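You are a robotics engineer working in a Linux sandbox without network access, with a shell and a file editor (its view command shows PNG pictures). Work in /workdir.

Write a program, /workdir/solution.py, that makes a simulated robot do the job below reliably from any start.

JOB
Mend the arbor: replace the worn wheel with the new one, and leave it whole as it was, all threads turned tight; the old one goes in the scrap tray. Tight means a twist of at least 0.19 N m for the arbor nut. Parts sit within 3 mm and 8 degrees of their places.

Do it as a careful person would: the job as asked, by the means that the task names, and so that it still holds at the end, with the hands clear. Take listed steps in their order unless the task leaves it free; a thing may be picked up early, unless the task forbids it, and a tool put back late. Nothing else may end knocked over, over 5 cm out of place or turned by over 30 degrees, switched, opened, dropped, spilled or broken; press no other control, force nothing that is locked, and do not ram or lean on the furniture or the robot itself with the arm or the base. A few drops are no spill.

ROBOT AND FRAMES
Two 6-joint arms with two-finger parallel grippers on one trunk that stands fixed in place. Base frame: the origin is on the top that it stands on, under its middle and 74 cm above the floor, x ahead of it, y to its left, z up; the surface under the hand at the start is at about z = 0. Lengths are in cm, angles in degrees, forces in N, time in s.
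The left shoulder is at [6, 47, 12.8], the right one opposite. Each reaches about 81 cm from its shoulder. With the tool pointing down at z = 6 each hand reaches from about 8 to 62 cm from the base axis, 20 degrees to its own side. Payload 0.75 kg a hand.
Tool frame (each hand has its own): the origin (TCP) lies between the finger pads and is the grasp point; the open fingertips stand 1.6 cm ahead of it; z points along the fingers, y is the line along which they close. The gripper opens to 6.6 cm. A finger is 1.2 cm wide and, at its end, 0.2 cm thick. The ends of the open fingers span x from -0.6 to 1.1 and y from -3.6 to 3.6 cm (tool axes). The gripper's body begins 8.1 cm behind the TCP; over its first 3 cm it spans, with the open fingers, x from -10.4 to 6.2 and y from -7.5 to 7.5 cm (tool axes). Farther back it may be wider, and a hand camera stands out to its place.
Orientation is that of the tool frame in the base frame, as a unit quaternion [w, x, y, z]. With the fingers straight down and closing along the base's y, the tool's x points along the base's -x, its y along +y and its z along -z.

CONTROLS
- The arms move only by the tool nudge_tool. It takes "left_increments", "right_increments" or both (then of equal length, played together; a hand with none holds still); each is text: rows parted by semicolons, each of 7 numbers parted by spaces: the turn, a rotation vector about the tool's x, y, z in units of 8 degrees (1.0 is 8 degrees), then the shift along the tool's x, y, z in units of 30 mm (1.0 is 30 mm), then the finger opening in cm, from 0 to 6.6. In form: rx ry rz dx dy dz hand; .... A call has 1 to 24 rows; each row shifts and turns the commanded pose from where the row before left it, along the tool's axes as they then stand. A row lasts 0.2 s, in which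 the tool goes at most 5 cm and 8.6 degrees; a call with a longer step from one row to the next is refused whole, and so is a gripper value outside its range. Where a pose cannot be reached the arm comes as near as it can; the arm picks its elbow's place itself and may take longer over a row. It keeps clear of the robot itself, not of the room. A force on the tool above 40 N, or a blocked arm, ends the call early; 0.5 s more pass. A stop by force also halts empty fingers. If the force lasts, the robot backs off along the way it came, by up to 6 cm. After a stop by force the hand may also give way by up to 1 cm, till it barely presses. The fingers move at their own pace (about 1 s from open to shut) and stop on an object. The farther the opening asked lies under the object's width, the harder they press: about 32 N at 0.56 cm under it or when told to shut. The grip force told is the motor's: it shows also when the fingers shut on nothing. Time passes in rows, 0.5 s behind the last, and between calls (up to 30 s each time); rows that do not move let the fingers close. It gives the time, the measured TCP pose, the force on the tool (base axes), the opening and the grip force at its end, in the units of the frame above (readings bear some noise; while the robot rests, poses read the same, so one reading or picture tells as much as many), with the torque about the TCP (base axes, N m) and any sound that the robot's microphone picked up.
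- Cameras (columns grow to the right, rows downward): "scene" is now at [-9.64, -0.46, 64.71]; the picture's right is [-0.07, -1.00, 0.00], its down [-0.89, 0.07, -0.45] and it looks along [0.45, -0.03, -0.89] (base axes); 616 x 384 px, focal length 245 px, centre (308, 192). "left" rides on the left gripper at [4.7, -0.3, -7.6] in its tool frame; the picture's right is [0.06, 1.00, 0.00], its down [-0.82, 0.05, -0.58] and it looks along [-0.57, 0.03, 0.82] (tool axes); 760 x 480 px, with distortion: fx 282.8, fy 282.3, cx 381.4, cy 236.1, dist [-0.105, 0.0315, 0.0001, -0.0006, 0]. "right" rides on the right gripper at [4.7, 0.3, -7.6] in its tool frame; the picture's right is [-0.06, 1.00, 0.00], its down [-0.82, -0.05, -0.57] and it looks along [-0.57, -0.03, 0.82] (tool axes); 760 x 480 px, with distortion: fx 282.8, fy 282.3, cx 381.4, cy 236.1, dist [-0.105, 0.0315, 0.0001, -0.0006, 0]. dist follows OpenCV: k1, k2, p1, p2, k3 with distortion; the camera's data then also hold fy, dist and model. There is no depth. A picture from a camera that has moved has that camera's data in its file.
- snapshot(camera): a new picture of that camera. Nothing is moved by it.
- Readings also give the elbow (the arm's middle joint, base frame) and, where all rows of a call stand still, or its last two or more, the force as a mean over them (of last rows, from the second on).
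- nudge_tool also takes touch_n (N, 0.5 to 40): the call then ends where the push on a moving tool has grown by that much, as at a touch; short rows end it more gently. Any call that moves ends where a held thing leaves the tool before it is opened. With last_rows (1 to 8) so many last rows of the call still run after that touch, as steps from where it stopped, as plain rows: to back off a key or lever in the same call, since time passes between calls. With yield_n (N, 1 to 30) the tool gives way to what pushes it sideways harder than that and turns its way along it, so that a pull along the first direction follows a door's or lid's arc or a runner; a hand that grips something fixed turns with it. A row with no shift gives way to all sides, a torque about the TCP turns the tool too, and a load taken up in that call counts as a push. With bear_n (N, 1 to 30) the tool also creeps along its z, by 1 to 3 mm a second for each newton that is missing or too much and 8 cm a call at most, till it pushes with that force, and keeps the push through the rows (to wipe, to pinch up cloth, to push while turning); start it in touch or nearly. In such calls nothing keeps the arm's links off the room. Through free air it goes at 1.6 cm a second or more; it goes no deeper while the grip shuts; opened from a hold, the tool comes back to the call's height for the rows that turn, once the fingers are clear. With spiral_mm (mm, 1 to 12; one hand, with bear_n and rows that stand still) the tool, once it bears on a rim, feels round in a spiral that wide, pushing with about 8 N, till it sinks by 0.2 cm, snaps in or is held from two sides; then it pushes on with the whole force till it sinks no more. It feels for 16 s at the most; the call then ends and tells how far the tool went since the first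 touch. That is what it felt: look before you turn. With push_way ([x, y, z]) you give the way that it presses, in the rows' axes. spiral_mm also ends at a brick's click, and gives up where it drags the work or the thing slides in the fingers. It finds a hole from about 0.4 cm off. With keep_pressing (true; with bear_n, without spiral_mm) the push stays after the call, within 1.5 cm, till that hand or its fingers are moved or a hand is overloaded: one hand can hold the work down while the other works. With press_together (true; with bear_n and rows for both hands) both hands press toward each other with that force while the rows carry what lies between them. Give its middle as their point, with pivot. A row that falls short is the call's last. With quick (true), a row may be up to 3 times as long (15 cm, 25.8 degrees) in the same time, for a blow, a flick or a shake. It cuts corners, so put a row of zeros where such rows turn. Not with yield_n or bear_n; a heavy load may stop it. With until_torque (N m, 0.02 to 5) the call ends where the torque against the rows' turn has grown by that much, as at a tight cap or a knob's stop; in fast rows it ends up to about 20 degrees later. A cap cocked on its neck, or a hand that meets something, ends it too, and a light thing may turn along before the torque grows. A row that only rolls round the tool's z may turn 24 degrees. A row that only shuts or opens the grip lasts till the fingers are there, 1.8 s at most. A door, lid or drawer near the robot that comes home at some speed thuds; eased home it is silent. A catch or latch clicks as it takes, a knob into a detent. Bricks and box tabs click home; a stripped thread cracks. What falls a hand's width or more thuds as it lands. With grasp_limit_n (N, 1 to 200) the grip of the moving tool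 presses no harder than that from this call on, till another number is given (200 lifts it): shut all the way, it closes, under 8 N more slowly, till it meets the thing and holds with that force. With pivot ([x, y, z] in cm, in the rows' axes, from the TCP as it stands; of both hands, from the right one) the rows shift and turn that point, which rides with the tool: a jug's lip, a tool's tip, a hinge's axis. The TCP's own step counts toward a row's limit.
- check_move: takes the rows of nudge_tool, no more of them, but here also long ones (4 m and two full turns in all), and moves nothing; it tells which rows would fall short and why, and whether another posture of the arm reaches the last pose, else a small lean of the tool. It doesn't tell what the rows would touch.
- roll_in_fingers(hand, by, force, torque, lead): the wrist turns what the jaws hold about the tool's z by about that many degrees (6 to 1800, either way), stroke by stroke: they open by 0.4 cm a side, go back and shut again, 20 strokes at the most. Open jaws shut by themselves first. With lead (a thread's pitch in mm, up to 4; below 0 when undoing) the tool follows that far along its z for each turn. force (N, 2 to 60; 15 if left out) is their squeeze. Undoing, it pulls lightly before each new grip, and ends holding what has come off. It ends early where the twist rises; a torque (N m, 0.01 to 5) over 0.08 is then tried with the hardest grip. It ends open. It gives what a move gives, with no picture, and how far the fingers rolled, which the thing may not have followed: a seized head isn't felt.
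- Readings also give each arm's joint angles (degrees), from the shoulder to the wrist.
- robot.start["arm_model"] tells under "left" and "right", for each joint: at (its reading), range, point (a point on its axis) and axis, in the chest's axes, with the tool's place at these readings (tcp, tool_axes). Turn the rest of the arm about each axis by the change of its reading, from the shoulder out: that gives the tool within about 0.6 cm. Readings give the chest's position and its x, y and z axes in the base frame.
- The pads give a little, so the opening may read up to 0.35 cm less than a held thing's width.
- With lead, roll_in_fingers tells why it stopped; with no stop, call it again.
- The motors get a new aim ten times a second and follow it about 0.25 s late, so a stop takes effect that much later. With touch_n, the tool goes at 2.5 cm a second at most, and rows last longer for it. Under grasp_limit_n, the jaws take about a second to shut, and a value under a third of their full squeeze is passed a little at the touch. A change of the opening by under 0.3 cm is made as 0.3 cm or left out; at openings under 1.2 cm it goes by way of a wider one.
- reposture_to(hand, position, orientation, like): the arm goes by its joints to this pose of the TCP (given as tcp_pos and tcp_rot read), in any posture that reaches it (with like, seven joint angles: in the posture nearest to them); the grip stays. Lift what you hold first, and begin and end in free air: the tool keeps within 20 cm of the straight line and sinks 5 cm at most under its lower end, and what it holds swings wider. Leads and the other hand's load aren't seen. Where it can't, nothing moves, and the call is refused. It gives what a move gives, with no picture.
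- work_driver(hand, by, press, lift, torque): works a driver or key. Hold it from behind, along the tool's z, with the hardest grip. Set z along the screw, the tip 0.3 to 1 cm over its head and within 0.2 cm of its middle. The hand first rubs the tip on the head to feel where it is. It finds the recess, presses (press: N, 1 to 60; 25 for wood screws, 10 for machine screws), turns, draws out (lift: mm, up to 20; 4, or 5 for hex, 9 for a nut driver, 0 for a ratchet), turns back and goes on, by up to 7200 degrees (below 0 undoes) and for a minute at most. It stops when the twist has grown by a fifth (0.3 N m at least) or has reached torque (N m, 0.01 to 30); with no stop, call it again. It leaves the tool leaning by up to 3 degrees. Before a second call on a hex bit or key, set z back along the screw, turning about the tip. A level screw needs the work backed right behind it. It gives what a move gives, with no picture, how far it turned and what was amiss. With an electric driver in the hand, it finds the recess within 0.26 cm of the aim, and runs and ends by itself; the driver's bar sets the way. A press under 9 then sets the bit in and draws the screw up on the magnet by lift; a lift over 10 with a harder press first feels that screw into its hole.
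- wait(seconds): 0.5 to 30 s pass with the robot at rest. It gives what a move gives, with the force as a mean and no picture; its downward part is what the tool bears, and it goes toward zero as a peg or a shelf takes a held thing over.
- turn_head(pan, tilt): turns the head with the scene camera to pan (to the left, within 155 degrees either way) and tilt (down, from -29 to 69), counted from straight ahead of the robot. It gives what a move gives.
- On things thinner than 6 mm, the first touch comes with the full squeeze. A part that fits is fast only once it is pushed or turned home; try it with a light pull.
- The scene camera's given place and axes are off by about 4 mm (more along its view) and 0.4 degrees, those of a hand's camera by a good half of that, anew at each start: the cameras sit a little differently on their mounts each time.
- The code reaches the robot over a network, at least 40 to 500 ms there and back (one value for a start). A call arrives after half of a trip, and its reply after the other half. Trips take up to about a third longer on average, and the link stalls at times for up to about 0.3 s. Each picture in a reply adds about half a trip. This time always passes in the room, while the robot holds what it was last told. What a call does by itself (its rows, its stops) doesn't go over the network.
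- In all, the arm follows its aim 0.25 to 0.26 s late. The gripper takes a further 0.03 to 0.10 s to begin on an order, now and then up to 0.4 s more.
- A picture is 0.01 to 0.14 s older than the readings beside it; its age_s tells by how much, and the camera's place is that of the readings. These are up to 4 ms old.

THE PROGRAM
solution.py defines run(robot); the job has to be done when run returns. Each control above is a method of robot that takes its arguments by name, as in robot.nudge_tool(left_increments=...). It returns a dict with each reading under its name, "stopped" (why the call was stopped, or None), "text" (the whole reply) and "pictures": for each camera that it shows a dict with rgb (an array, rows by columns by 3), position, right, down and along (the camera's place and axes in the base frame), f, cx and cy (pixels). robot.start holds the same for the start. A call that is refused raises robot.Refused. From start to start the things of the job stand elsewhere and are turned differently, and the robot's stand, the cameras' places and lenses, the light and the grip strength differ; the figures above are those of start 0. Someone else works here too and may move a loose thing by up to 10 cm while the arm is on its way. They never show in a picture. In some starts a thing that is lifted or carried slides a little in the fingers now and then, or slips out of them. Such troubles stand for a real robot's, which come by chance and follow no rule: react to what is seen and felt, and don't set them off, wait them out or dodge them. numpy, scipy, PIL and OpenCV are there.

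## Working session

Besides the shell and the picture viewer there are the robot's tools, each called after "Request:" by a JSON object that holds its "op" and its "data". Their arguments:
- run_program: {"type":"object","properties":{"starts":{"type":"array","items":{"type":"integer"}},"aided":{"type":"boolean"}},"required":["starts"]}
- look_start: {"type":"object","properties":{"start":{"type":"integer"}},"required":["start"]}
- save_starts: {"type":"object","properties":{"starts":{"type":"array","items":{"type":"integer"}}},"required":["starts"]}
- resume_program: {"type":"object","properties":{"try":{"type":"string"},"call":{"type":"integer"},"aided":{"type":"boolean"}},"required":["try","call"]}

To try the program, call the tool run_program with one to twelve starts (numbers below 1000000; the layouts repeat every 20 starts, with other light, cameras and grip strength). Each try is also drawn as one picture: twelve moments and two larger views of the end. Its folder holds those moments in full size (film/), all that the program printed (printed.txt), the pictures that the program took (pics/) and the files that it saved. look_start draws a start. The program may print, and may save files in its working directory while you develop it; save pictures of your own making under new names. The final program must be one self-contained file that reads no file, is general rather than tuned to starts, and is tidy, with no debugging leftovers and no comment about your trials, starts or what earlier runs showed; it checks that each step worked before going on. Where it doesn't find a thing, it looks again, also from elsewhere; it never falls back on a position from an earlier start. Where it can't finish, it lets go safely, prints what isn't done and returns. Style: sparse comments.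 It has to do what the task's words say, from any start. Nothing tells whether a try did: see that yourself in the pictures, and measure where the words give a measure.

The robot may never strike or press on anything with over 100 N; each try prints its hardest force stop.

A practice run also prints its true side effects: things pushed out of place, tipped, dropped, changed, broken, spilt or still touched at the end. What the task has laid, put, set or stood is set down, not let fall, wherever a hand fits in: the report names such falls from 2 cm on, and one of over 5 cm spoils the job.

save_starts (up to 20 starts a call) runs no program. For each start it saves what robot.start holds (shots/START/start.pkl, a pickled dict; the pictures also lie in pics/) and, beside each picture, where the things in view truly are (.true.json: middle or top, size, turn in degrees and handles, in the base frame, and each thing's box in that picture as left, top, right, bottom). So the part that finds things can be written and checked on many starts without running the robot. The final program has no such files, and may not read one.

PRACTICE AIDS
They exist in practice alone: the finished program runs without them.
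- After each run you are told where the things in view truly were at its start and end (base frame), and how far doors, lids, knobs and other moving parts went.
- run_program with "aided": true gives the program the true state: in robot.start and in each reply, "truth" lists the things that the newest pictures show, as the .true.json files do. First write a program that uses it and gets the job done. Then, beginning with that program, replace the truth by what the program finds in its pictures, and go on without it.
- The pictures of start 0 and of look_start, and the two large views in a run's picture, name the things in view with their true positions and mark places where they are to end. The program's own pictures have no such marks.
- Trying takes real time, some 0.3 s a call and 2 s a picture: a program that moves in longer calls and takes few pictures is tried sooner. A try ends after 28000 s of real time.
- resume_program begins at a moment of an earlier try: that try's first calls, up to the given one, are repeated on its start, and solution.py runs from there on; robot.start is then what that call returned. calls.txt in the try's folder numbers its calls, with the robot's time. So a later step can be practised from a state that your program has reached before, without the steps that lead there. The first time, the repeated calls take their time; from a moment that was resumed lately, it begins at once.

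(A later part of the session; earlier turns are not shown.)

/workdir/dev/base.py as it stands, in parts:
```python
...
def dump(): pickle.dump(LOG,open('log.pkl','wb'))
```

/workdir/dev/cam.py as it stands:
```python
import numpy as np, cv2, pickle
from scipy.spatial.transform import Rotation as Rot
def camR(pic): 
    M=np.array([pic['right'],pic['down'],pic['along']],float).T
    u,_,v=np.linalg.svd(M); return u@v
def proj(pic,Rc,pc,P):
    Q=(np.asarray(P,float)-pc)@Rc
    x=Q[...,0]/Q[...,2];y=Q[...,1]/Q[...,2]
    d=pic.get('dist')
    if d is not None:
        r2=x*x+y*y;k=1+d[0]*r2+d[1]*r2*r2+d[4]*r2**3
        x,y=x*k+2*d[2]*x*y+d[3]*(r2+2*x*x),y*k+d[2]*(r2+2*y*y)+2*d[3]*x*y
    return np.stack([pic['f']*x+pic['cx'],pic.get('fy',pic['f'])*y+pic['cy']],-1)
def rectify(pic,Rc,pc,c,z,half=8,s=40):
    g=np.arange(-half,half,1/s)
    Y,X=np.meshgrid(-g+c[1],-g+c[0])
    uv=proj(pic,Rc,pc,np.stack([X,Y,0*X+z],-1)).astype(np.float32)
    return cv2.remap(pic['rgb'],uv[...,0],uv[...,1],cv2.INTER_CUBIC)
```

View /tmp/m.png

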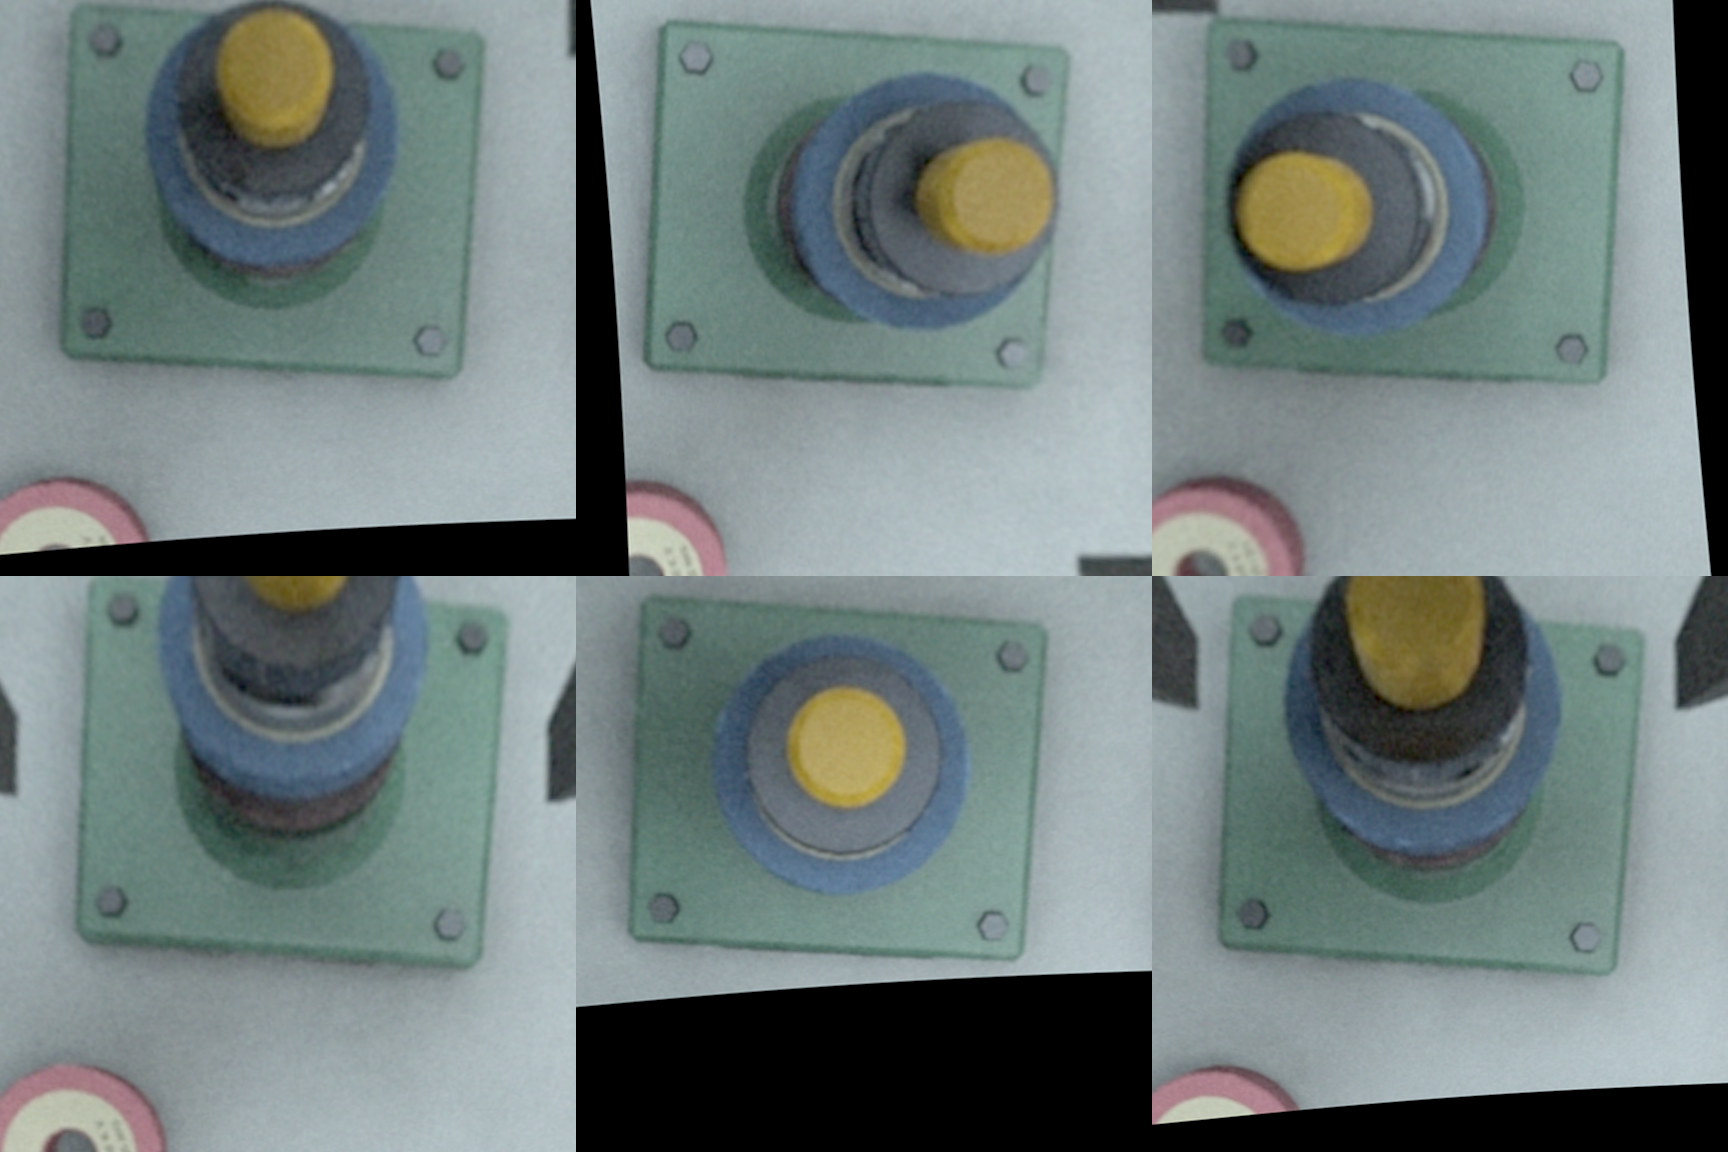

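```bash
cd /workdir; python3 -c "
import sys;sys.path.insert(0,'dev')
from cam import *
from PIL import Image
ims=[]
for s in range(0,20):
    d=pickle.load(open(f'shots/{s}/start.pkl','rb'))
    for side in ('left',):
        p=d['pictures'][side]
        R=Rot.from_quat(np.roll(d[side+'_tcp_rot'],-1)).as_matrix()
        if s<3: print(s,np.round(R.T@(p['position']-d[side+'_tcp_pos']),2),np.round((R.T@camR(p)).T.ravel(),3),p['f'],p['cx'],p['dist'])
        ims.append(cv2.resize(p['rgb'][:260,180:560],None,fx=1,fy=1))
cv2.imwrite('/tmp/m.png',np.vstack([np.hstack(ims[i:i+5]) for i in range(0,20,5)])[...,::-1])
"
```

```text
0 [ 4.64 -0.3  -7.53] [ 0.062  0.998 -0.001 -0.817  0.05  -0.575 -0.574  0.036  0.818] 282.8 381.4 [-1.05e-01  3.15e-02  1.00e-04 -6.00e-04  0.00e+00]
1 [ 4.62 -0.31 -7.51] [ 0.06   0.998  0.002 -0.817  0.05  -0.575 -0.574  0.033  0.818] 282.8 381.4 [-1.05e-01  3.15e-02  1.00e-04 -6.00e-04  0.00e+00]
2 [ 4.65 -0.29 -7.52] [ 0.059  0.998  0.    -0.817  0.048 -0.575 -0.574  0.034  0.818] 282.8 381.4 [-1.05e-01  3.15e-02  1.00e-04 -6.00e-04  0.00e+00]
```

View /tmp/m.png

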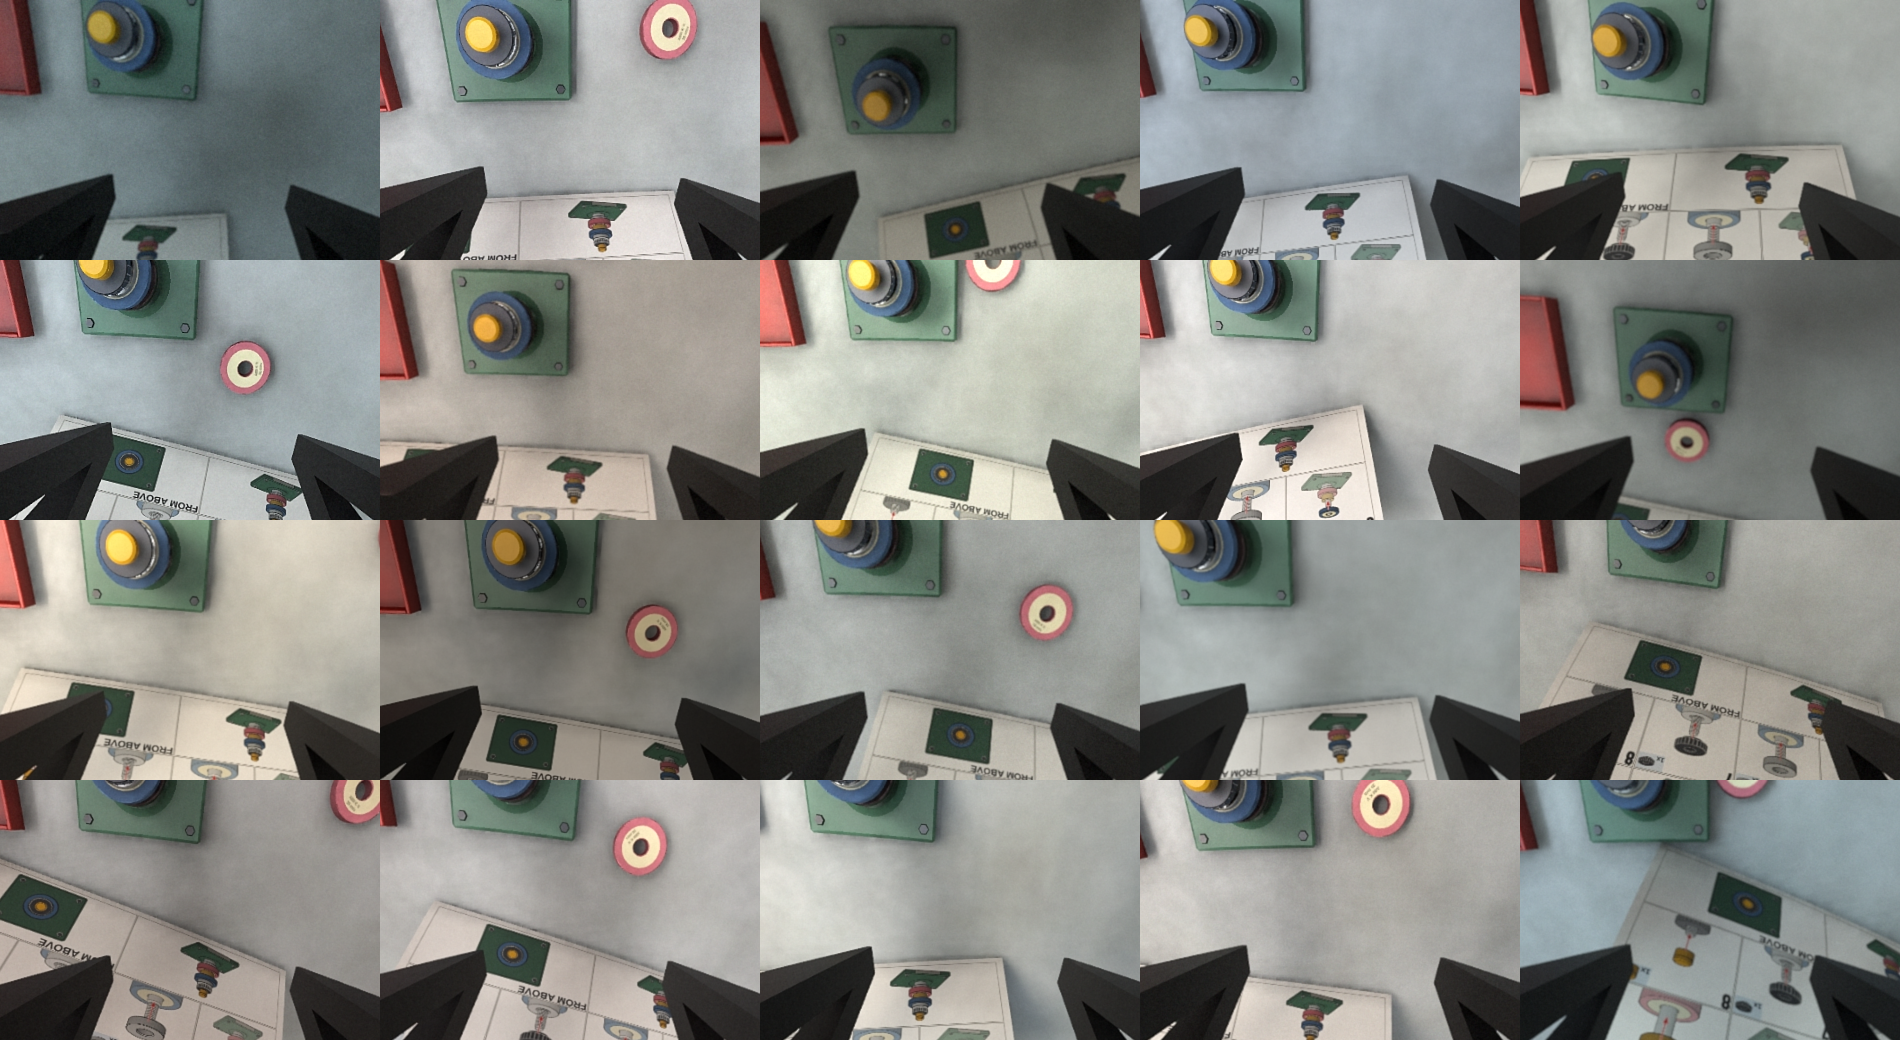

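```bash
cd /workdir; cat > dev/fing.py <<'EOF'
import sys;sys.path.insert(0,'dev')
from cam import *
# back-project finger pictures on the inner planes
acc={}
for s in range(20):
    d=pickle.load(open(f'shots/{s}/start.pkl','rb'))
    for side in ('left','right'):
        p=d['pictures'][side]
        R=Rot.from_quat(np.roll(d[side+'_tcp_rot'],-1)).as_matrix()
        pc=R.T@(p['position']-d[side+'_tcp_pos']); Rc=R.T@camR(p)
        acc.setdefault(side+'p',[]).append(pc); acc.setdefault(side+'R',[]).append(Rot.from_matrix(Rc).as_rotvec())
        for sg in (-1,1):
            X,Z=np.meshgrid(np.arange(-5,5,1/50),np.arange(-7,3,1/50))
            uv=proj(p,Rc,pc,np.stack([X,0*X+sg*3.3,Z],-1)).astype(np.float32)
            im=cv2.remap(p['rgb'],uv[...,0],uv[...,1],cv2.INTER_LINEAR).astype(float)
            acc.setdefault((side,sg),[]).append(im/np.median(p['rgb'][:150]))
for k in ('leftp','rightp','leftR','rightR'): print(k,np.mean(acc[k],0),np.std(acc[k],0))
W=np.hstack([np.median(acc[k],0) for k in acc if isinstance(k,tuple)])
W=(np.clip(W,0,1)**.5*255).astype(np.uint8).copy()
W[::50]=(255,0,0);W[:,::50]=(255,0,0)
cv2.imwrite('/tmp/m.png',W[...,::-1])
EOF
python3 dev/fing.py
```

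```text
leftp [ 4.66218812 -0.30737122 -7.51341898] [0.02244774 0.01730028 0.01664107]
rightp [ 4.67265379  0.29361392 -7.4915005 ] [0.01745147 0.01111359 0.01702068]
leftR [-0.4904153  -0.46088532  1.45911252] [0.00089407 0.00132448 0.00077311]
rightR [-0.46887494 -0.49754657  1.57509683] [0.00106273 0.0009503  0.00097399]
```

View /tmp/m.png

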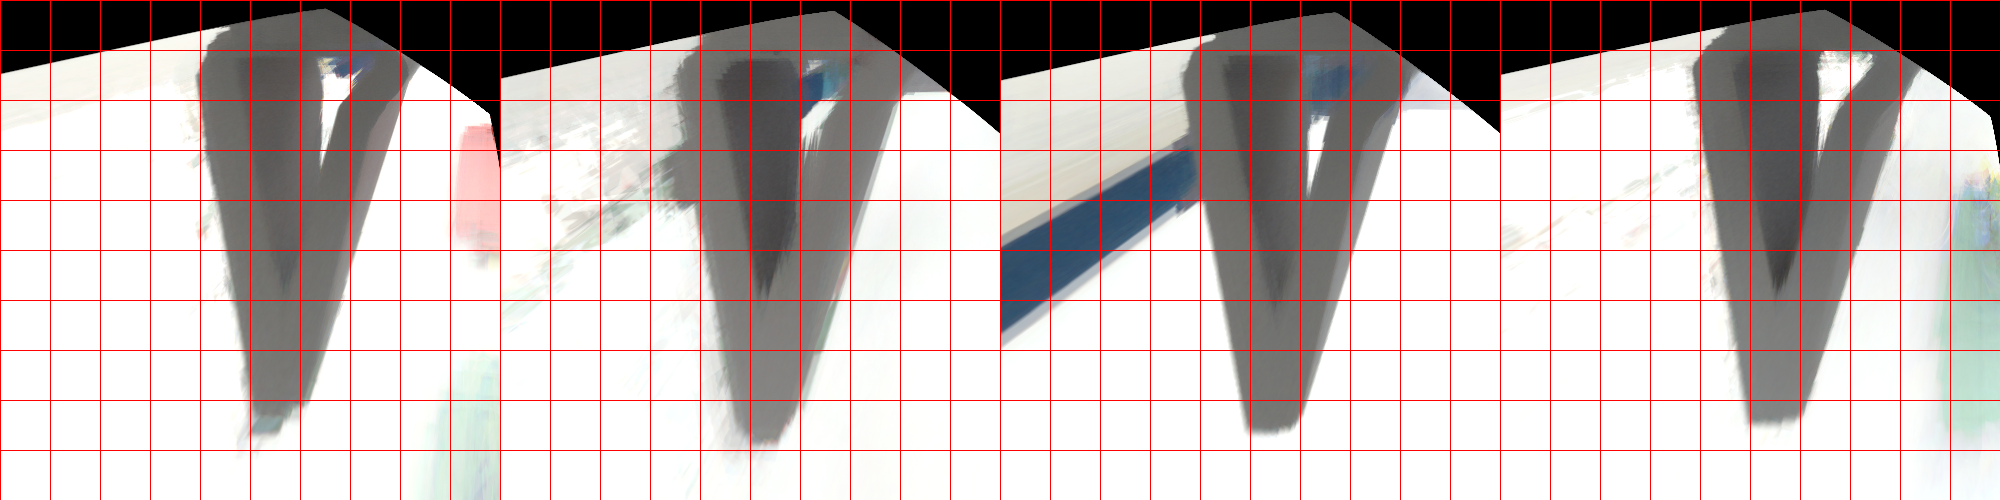

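```bash
cd /workdir; cat > dev/vis0.py <<'EOF'
import numpy as np, cv2, pickle
from scipy.spatial.transform import Rotation as Rot
def unit(v): return v/np.linalg.norm(v,axis=-1,keepdims=True)
def pose(R,p):
    T=np.eye(4);T[:3,:3]=R;T[:3,3]=p;return T
def inv(T): return pose(T[:3,:3].T,-T[:3,:3].T@T[:3,3])
def app(T,P): return np.asarray(P)@T[:3,:3].T+T[:3,3]
def twist(x,c):
    R=Rot.from_rotvec(x[3:6]).as_matrix(); return pose(R,c-R@c+x[:3])
class View:
    def __init__(s,pic):
        rgb=pic['rgb'].astype(np.float32)
        s.f=np.array([pic['f'],pic.get('fy',pic['f'])]);s.c=np.array([pic['cx'],pic['cy']])
        s.dist=np.array(pic.get('dist',np.zeros(5)),float)
        M=np.array([pic['right'],pic['down'],pic['along']],float).T
        u,_,v=np.linalg.svd(M); s.T=pose(u@v,pic['position'])
        px=cv2.blur(rgb,(5,5))[:rgb.shape[0]*2//3:4,::4].reshape(-1,3)
        px=px[px.min(1)>np.percentile(px.min(1),55)]
        s.rgb=rgb/np.median(px,0)
    def proj(s,Q):
        z=np.maximum(Q[...,2],1e-3);x=Q[...,0]/z;y=Q[...,1]/z;d=s.dist
        r2=x*x+y*y;k=1+d[0]*r2+d[1]*r2*r2+d[4]*r2**3
        return np.stack([x*k+2*d[2]*x*y+d[3]*(r2+2*x*x),y*k+d[2]*(r2+2*y*y)+2*d[3]*x*y],-1)*s.f+s.c
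def samp(im,uv):
    sh=uv.shape[:-1];m=uv.reshape(sh[0],-1,2).astype(np.float32)
    o=cv2.remap(im,m[...,0],m[...,1],cv2.INTER_LINEAR,borderMode=cv2.BORDER_REPLICATE)
    return o.reshape(sh+o.shape[2:])
def cyl_outline(c,r,z0,z1,eye,n=48):
    a=np.arange(n)*2*np.pi/n; N=np.stack([np.cos(a),np.sin(a),0*a],1);Tn=np.stack([-np.sin(a),np.cos(a),0*a],1)
    e=eye[:2]-c; face=N[:,:2]@e>r; Z=np.array([0,0,1.])
    base=np.array([c[0],c[1],0.])+r*N
    top=face!=(eye[2]>z1); bot=face!=(eye[2]<z0)
    P=[base[top]+z1*Z,base[bot]+z0*Z];T=[Tn[top],Tn[bot]];O=[N[top]+Z,N[bot]-Z]
    d=np.linalg.norm(e)
    if d>r*1.05 and z1-z0>0.5:
        for sg in (-1,1):
            b=np.arctan2(e[1],e[0])+sg*np.arccos(r/d);m=np.array([np.cos(b),np.sin(b),0])
            k=int((z1-z0)/0.35); zs=z0+(np.arange(k)+.5)/k*(z1-z0)
            P.append(np.array([c[0],c[1],0])+r*m+zs[:,None]*Z);T.append(np.tile(Z,(k,1)));O.append(np.tile(m,(k,1)))
    return np.vstack(P),np.vstack(T),np.vstack(O)
def plate_outline(hx,hy,h,eye):
    P=[];T=[];O=[]
    for n,t,a,b in (((1,0,0),(0,1,0),hx,hy),((-1,0,0),(0,1,0),hx,hy),((0,1,0),(1,0,0),hy,hx),((0,-1,0),(1,0,0),hy,hx)):
        n=np.array(n,float);t=np.array(t,float);s=np.linspace(-b+.7,b-.7,int(b*5))
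        z=0 if eye@n>a else h
        P.append(a*n+s[:,None]*t+[0,0,z]);T.append(np.tile(t,(len(s),1)));O.append(np.tile(n,(len(s),1)))
    return np.vstack(P),np.vstack(T),np.vstack(O)
def hidden(P,eye,c,r,z0,z1):
    d=P-eye; dz=np.where(abs(d[:,2])<1e-6,1e-6,d[:,2])
    ta=(z0-eye[2])/dz;tb=(z1-eye[2])/dz
    lo=np.clip(np.minimum(ta,tb),0,1);hi=np.clip(np.maximum(ta,tb),0,1)
    t=np.clip(((c-eye[:2])*d[:,:2]).sum(1)/((d[:,:2]**2).sum(1)+1e-9),lo,hi)
    return (hi-lo>1e-3)&(np.linalg.norm(eye[:2]+t[:,None]*d[:,:2]-c,axis=1)<r)
EOF
cat > dev/t1.py <<'EOF'
import sys;sys.path.insert(0,'dev')
from vis0 import *
from scipy.optimize import least_squares
L=pickle.load(open('runs/004_start0/log.pkl','rb'))[:38]
G=dict(hx=5.,hy=6.,h=1.2,bx=4.,by=5.,bh=1.5,br=.42,blue_r=2.9,cap_r=1.0,cap_z1=13.5,blue_z0=7.8,blue_z1=9.1,cap_z0=11.9,disc=3.3)
def model(G,eye):
    cyl=[('blue',np.zeros(2),G['blue_r'],G['blue_z0'],G['blue_z1']),('cap',np.zeros(2),G['cap_r'],G['cap_z0'],G['cap_z1'])]
    cyl+=[('bolt',np.array([a*G['bx'],b*G['by']]),G['br'],G['h'],G['bh']) for a in(-1,1) for b in(-1,1)]
    occ=[(np.zeros(2),2.9,4.4,6),(np.zeros(2),2,9.1,10.1),(np.zeros(2),1.9,10.7,11.7)]
    out=[('plate',)+plate_outline(G['hx'],G['hy'],G['h'],eye)]
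    for k,c,r,z0,z1 in cyl: out.append((k,)+cyl_outline(c,r,z0,z1,eye,12 if k=='bolt' else 40))
    K=np.concatenate([[o[0]]*len(o[1]) for o in out]);P,T,O=[np.vstack([o[i] for o in out]) for i in(1,2,3)]
    vis=np.ones(len(P),bool)
    for k,c,r,z0,z1 in cyl[:2]: vis&=(K==k)|~hidden(P,eye,c,r+.15,z0,z1)
    for c,r,z0,z1 in occ: vis&=~hidden(P,eye,c,r+.15,z0,z1)
    return K[vis],P[vis],T[vis],O[vis]
def maps(v):
    c=cv2.GaussianBlur(v.rgb,(0,0),1.0);c=c/(c.sum(2,keepdims=True)+.1);r,g,b=c[...,0],c[...,1],c[...,2]
    gr=np.clip((g-np.maximum(r,b))/.05,0,1)
    return dict(plate=gr,bolt=1-gr,blue=np.clip((b-r-.06)/.12,0,1),cap=np.clip((r-b-.05)/.2,0,1))
def measure(v,M,Tm,K,P,T,O,rng):
    uv=v.proj(app(Tm,P));t=unit(v.proj(app(Tm,P+.01*T))-uv);n=t[:,::-1]*[1,-1]
    n*=np.sign(((v.proj(app(Tm,P+.01*O))-uv)*n).sum(1))[:,None]
    s=np.arange(-rng-1,rng+1.01,.25)
    g=uv[:,None,None]+s[None,:,None,None]*n[:,None,None]+np.array([-1.5,-.5,.5,1.5])[None,None,:,None]*t[:,None,None]
    if rng>2.5:
        pr=np.zeros((len(P),len(s)))
        for k in set(K): pr[K==k]=samp(M[k],g[K==k]).mean(2)
        sc=pr[:,:-8]-pr[:,8:]
        sc*=np.exp(-.5*(s[4:-4]/rng/1.2)**2); ok=sc.max(1)>.15
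    else:
        pr=samp(v.rgb,g).mean(2); sc=np.linalg.norm(pr[:,:-8]-pr[:,8:],axis=2); ok=sc.max(1)>.05
    i=sc.argmax(1);d=s[4:-4][i];ok&=(i>0)&(i<sc.shape[1]-1)&(uv>3).all(1)&(uv<[756,476]).all(1)
    return uv+d[:,None]*n,n,ok,d
def fit(v,Tm,rngs=(14,10,7,5,4,3,2,2,2)):
    M=maps(v)
    for rng in rngs:
        eye=inv(Tm)[:3,3];K,P,T,O=model(G,eye)
        tg,n,ok,d=measure(v,M,Tm,K,P,T,O,rng)
        f=lambda x:((v.proj(app(Tm@twist(x,np.array([0,0,6.])),P[ok]))-tg[ok])*n[ok]).sum(1)
        r=least_squares(f,np.zeros(6),loss='cauchy',f_scale=max(.5,rng/5))
        Tm=Tm@twist(r.x,np.array([0,0,6.]))
    return Tm,K[ok],P[ok],tg[ok],n[ok],r.fun
if __name__=='__main__':
  res=[];ims=[]
  for i,l in enumerate(L):
    v=View(l['pic']);Tm=inv(v.T)@pose(np.eye(3),[22,10,0])
    M=maps(v);eye=inv(Tm)[:3,3];K,P,T,O=model(G,eye)
    # coarse: image shift
    uv=v.proj(app(Tm,P));ins=v.proj(app(Tm,P-.35*O*[1,1,0]));out=v.proj(app(Tm,P+.35*O*[1,1,0]))
    sh=np.stack(np.meshgrid(np.arange(-45,46,2),np.arange(-45,46,2)),-1).reshape(-1,2)
    sc=sum((samp(M[k],ins[K==k][None]+sh[:,None])-samp(M[k],out[K==k][None]+sh[:,None])).sum(1) for k in('plate','blue','cap') if (K==k).any())
    b=sh[sc.argmax()];Tm=twist(np.array([0,0,0,-b[1]/283,b[0]/283,0]),np.zeros(3))@Tm
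    Tm,K,P,tg,n,r=fit(v,Tm)
    Tc=pose(np.eye(3),[22,10,0])@inv(Tm)
    Tt=pose(Rot.from_quat(np.roll(l['read']['left_tcp_rot'],-1)).as_matrix(),l['read']['left_tcp_pos'])
    Tt2=Tc@inv(v.T)@Tt
    print(i,l['tag'],np.round(Tt[:3,3],2),'dp',np.round(Tt2[:3,3]-Tt[:3,3],2),'dr',np.round(Rot.from_matrix(Tt2[:3,:3]@Tt[:3,:3].T).as_rotvec(degrees=True),2),len(K),np.round(np.median(abs(r)),2),{k:round(float(-np.median(r[K==k])),2) for k in sorted(set(K.tolist()))})
    res.append((Tm,Tt))
    if i in(0,25,28,30,34,37):
        im=cv2.resize((np.clip(v.rgb*.8,0,1)**.7*255).astype(np.uint8),None,fx=3,fy=3,interpolation=cv2.INTER_CUBIC)
        for a in v.proj(app(Tm,P)): cv2.circle(im,tuple(np.int32(a*3+1.5)),1,(255,0,0),-1)
        c=np.int32(v.proj(app(Tm,[0,0,6.]))*3);y=max(c[1]-300,0);ims.append(im[y:y+620,c[0]-320:c[0]+320])
  cv2.imwrite('/tmp/m.png',np.vstack([np.hstack(ims[:3]),np.hstack(ims[3:])])[...,::-1])
  pickle.dump(res,open('/tmp/res.pkl','wb'))
EOF
python3 dev/t1.py
```

```text
0 a [22.11  9.98 20.44] dp [-0.67  0.01 -1.63] dr [-1.87  5.35  3.  ] 185 0.29 {'blue': 0.01, 'bolt': -0.26, 'cap': 0.16, 'plate': 0.02}
1 x1 [21.73  9.89 20.17] dp [-0.53 -0.02 -1.61] dr [-1.69  5.67  3.15] 175 0.27 {'blue': 0.05, 'bolt': -0.24, 'cap': -0.04, 'plate': 0.01}
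2 x1 [21.34  9.84 19.98] dp [-0.48  0.01 -1.58] dr [-1.68  5.89  3.18] 173 0.26 {'blue': -0.23, 'bolt': -0.48, 'cap': -0.18, 'plate': 0.01}
3 x-1 [21.49  9.87 19.95] dp [-0.48 -0.02 -1.56] dr [-1.67  5.83  3.12] 175 0.29 {'blue': 0.04, 'bolt': -0.49, 'cap': -0.32, 'plate': 0.02}
4 x-1 [21.88 10.02 19.96] dp [-0.58 -0.   -1.59] dr [-1.81  5.55  3.06] 180 0.3 {'blue': -0.01, 'bolt': -0.27, 'cap': -0.26, 'plate': 0.03}
5 x-1 [22.37 10.02 20.01] dp [-0.67 -0.03 -1.55] dr [-1.83  5.26  3.06] 179 0.32 {'blue': -0.14, 'bolt': -0.48, 'cap': -0.02, 'plate': 0.02}
6 x-1 [22.78  9.99 20.04] dp [-0.69 -0.04 -1.61] dr [-1.87  5.3   3.06] 174 0.44 {'blue': -0.42, 'bolt': -0.46, 'cap': 0.04, 'plate': 0.03}
7 x1 [22.61  9.9  20.06] dp [-0.7  -0.01 -1.59] dr [-1.95  5.22  3.23] 175 0.48 {'blue': 0.19, 'bolt': -0.3, 'cap': -0.08, 'plate': -0.02}
8 x1 [22.19  9.78 20.01] dp [-0.63  0.03 -1.62] dr [-1.83  5.4   3.09] 182 0.31 {'blue': -0.4, 'bolt': -0.37, 'cap': -0.12, 'plate': 0.0}
9 y1 [22.03 10.09 19.5 ] dp [-0.6  -0.02 -1.52] dr [-1.84  5.49  3.13] 180 0.31 {'blue': -0.02, 'bolt': -0.33, 'cap': -0.09, 'plate': 0.02}
10 y1 [21.99 10.53 19.55] dp [-0.62 -0.07 -1.52] dr [-1.78  5.41  3.23] 180 0.44 {'blue': -0.38, 'bolt': -0.48, 'cap': -0.08, 'plate': 0.02}
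11 y-1 [22.05 10.46 19.67] dp [-0.6  -0.08 -1.54] dr [-1.68  5.55  3.27] 178 0.29 {'blue': -0.07, 'bolt': -0.32, 'cap': -0.02, 'plate': 0.03}
12 y-1 [22.06 10.09 19.97] dp [-0.6   0.   -1.58] dr [-1.88  5.5   3.17] 181 0.39 {'blue': 0.56, 'bolt': -0.47, 'cap': -0.34, 'plate': 0.22}
13 y-1 [22.06  9.65 20.08] dp [-0.65  0.28 -1.59] dr [-2.6   5.36  2.99] 181 0.42 {'blue': -0.51, 'bolt': -0.38, 'cap': 0.2, 'plate': 0.03}
14 y-1 [22.05  9.23 20.  ] dp [-0.55  0.12 -1.6 ] dr [-1.92  5.66  3.12] 180 0.38 {'blue': -0.02, 'bolt': -0.3, 'cap': -0.16, 'plate': 0.02}
15 y1 [21.99  9.36 19.77] dp [-0.51  0.08 -1.54] dr [-1.82  5.71  3.24] 178 0.27 {'blue': 0.25, 'bolt': -0.5, 'cap': -0.02, 'plate': 0.0}
16 y1 [21.96  9.67 19.51] dp [-0.55  0.02 -1.52] dr [-1.74  5.66  3.16] 184 0.3 {'blue': -0.04, 'bolt': -0.38, 'cap': -0.11, 'plate': 0.01}
17 z1 [21.95  9.68 19.14] dp [-0.5   0.03 -1.51] dr [-1.75  5.8   3.29] 176 0.26 {'blue': -0.2, 'bolt': -0.25, 'cap': 0.04, 'plate': 0.01}
18 z1 [22.01  9.75 18.76] dp [-0.55  0.06 -1.5 ] dr [-1.82  5.7   3.34] 183 0.35 {'blue': -0.06, 'bolt': -0.25, 'cap': -0.23, 'plate': 0.02}
19 z-1 [21.96  9.85 18.78] dp [-0.57  0.02 -1.46] dr [-1.77  5.62  3.27] 181 0.31 {'blue': 0.08, 'bolt': -0.45, 'cap': 0.01, 'plate': 0.06}
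20 z-1 [22.    9.89 19.1 ] dp [-0.54 -0.   -1.52] dr [-1.71  5.68  3.31] 176 0.28 {'blue': -0.03, 'bolt': -0.49, 'cap': -0.08, 'plate': 0.02}
21 z-1 [22.01  9.86 19.54] dp [-0.6   0.   -1.51] dr [-1.82  5.45  3.23] 176 0.47 {'blue': -0.2, 'bolt': -0.51, 'cap': -0.04, 'plate': 0.01}
22 z-1 [22.01  9.86 20.04] dp [-0.56  0.02 -1.56] dr [-1.78  5.66  3.06] 184 0.4 {'blue': 0.08, 'bolt': -0.25, 'cap': -0.11, 'plate': 0.02}
23 z1 [22.03  9.76 20.04] dp [-0.64  0.06 -1.62] dr [-1.91  5.42  3.14] 185 0.42 {'blue': 0.17, 'bolt': -0.23, 'cap': 0.1, 'plate': 0.02}
24 z1 [22.06  9.75 19.65] dp [-0.64  0.04 -1.53] dr [-1.88  5.35  3.21] 184 0.32 {'blue': 0.12, 'bolt': -0.43, 'cap': 0.12, 'plate': 0.02}
25 roll [22.    9.93 19.8 ] dp [-0.84  0.2  -1.91] dr [-2.75  4.75  3.1 ] 152 0.27 {'blue': -0.58, 'bolt': -0.47, 'cap': 0.0, 'plate': 0.01}
26 roll [22.   10.06 20.04] dp [-0.76 -0.13 -1.53] dr [-1.66  4.73  3.22] 167 0.28 {'blue': -0.24, 'bolt': -0.24, 'cap': -0.26, 'plate': 0.01}
27 roll [22.01 10.07 20.04] dp [-0.69  0.13 -1.56] dr [-2.26  5.43  3.08] 176 0.52 {'blue': -0.49, 'bolt': -0.25, 'cap': 0.2, 'plate': 0.01}
28 roll [22.04 10.09 20.04] dp [-0.72  0.21 -1.46] dr [-2.77  5.89  2.97] 161 0.42 {'blue': -0.63, 'bolt': -0.35, 'cap': -0.28, 'plate': 0.12}
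29 roll [21.92 10.15 20.03] dp [-0.65  0.07 -1.58] dr [-2.11  5.4   3.01] 182 0.33 {'blue': 0.03, 'bolt': -0.34, 'cap': -0.28, 'plate': 0.02}
30 pos [18.13  9.82 17.93] dp [-0.7   0.21 -1.42] dr [-1.72  4.64  3.5 ] 157 0.36 {'blue': -0.07, 'bolt': -0.13, 'cap': -0.5, 'plate': 0.01}
31 pos [25.82 10.34 18.52] dp [-1.19  0.09 -1.39] dr [-2.81  3.99  3.22] 192 0.5 {'blue': -0.14, 'bolt': -0.25, 'cap': 0.39, 'plate': 0.04}
32 pos [22.28 14.65 17.74] dp [-1.06 -0.22 -1.45] dr [-3.16  3.75  3.97] 154 0.46 {'blue': -0.26, 'bolt': -0.32, 'cap': 0.1, 'plate': 0.04}
33 pos [21.8   5.38 18.32] dp [-0.2   0.76 -1.45] dr [-2.66  6.69  2.9 ] 147 0.47 {'blue': 0.52, 'bolt': -0.25, 'cap': -0.08, 'plate': 0.0}
34 pos [22.02  9.53 15.57] dp [-0.48  0.26 -1.16] dr [-2.57  5.63  4.02] 161 0.3 {'blue': -0.21, 'bolt': -0.49, 'cap': 0.01, 'plate': 0.03}
35 pos [21.83 10.31 28.04] dp [-1.17  0.13 -2.32] dr [-2.24  4.04  1.24] 187 0.3 {'blue': 0.95, 'bolt': -0.34, 'cap': -0.03, 'plate': -0.0}
36 pos [14.13  9.8  17.99] dp [ 0.54  0.23 -1.02] dr [-0.84  8.4   3.69] 158 0.54 {'blue': 0.86, 'bolt': -0.14, 'cap': -0.02, 'plate': 0.04}
37 label [14.11  9.93  8.93] dp [-1.49  0.56  0.32] dr [-0.76  4.86  5.56] 139 0.5 {'blue': 0.47, 'bolt': 0.22, 'cap': -0.3, 'plate': -0.22}
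```

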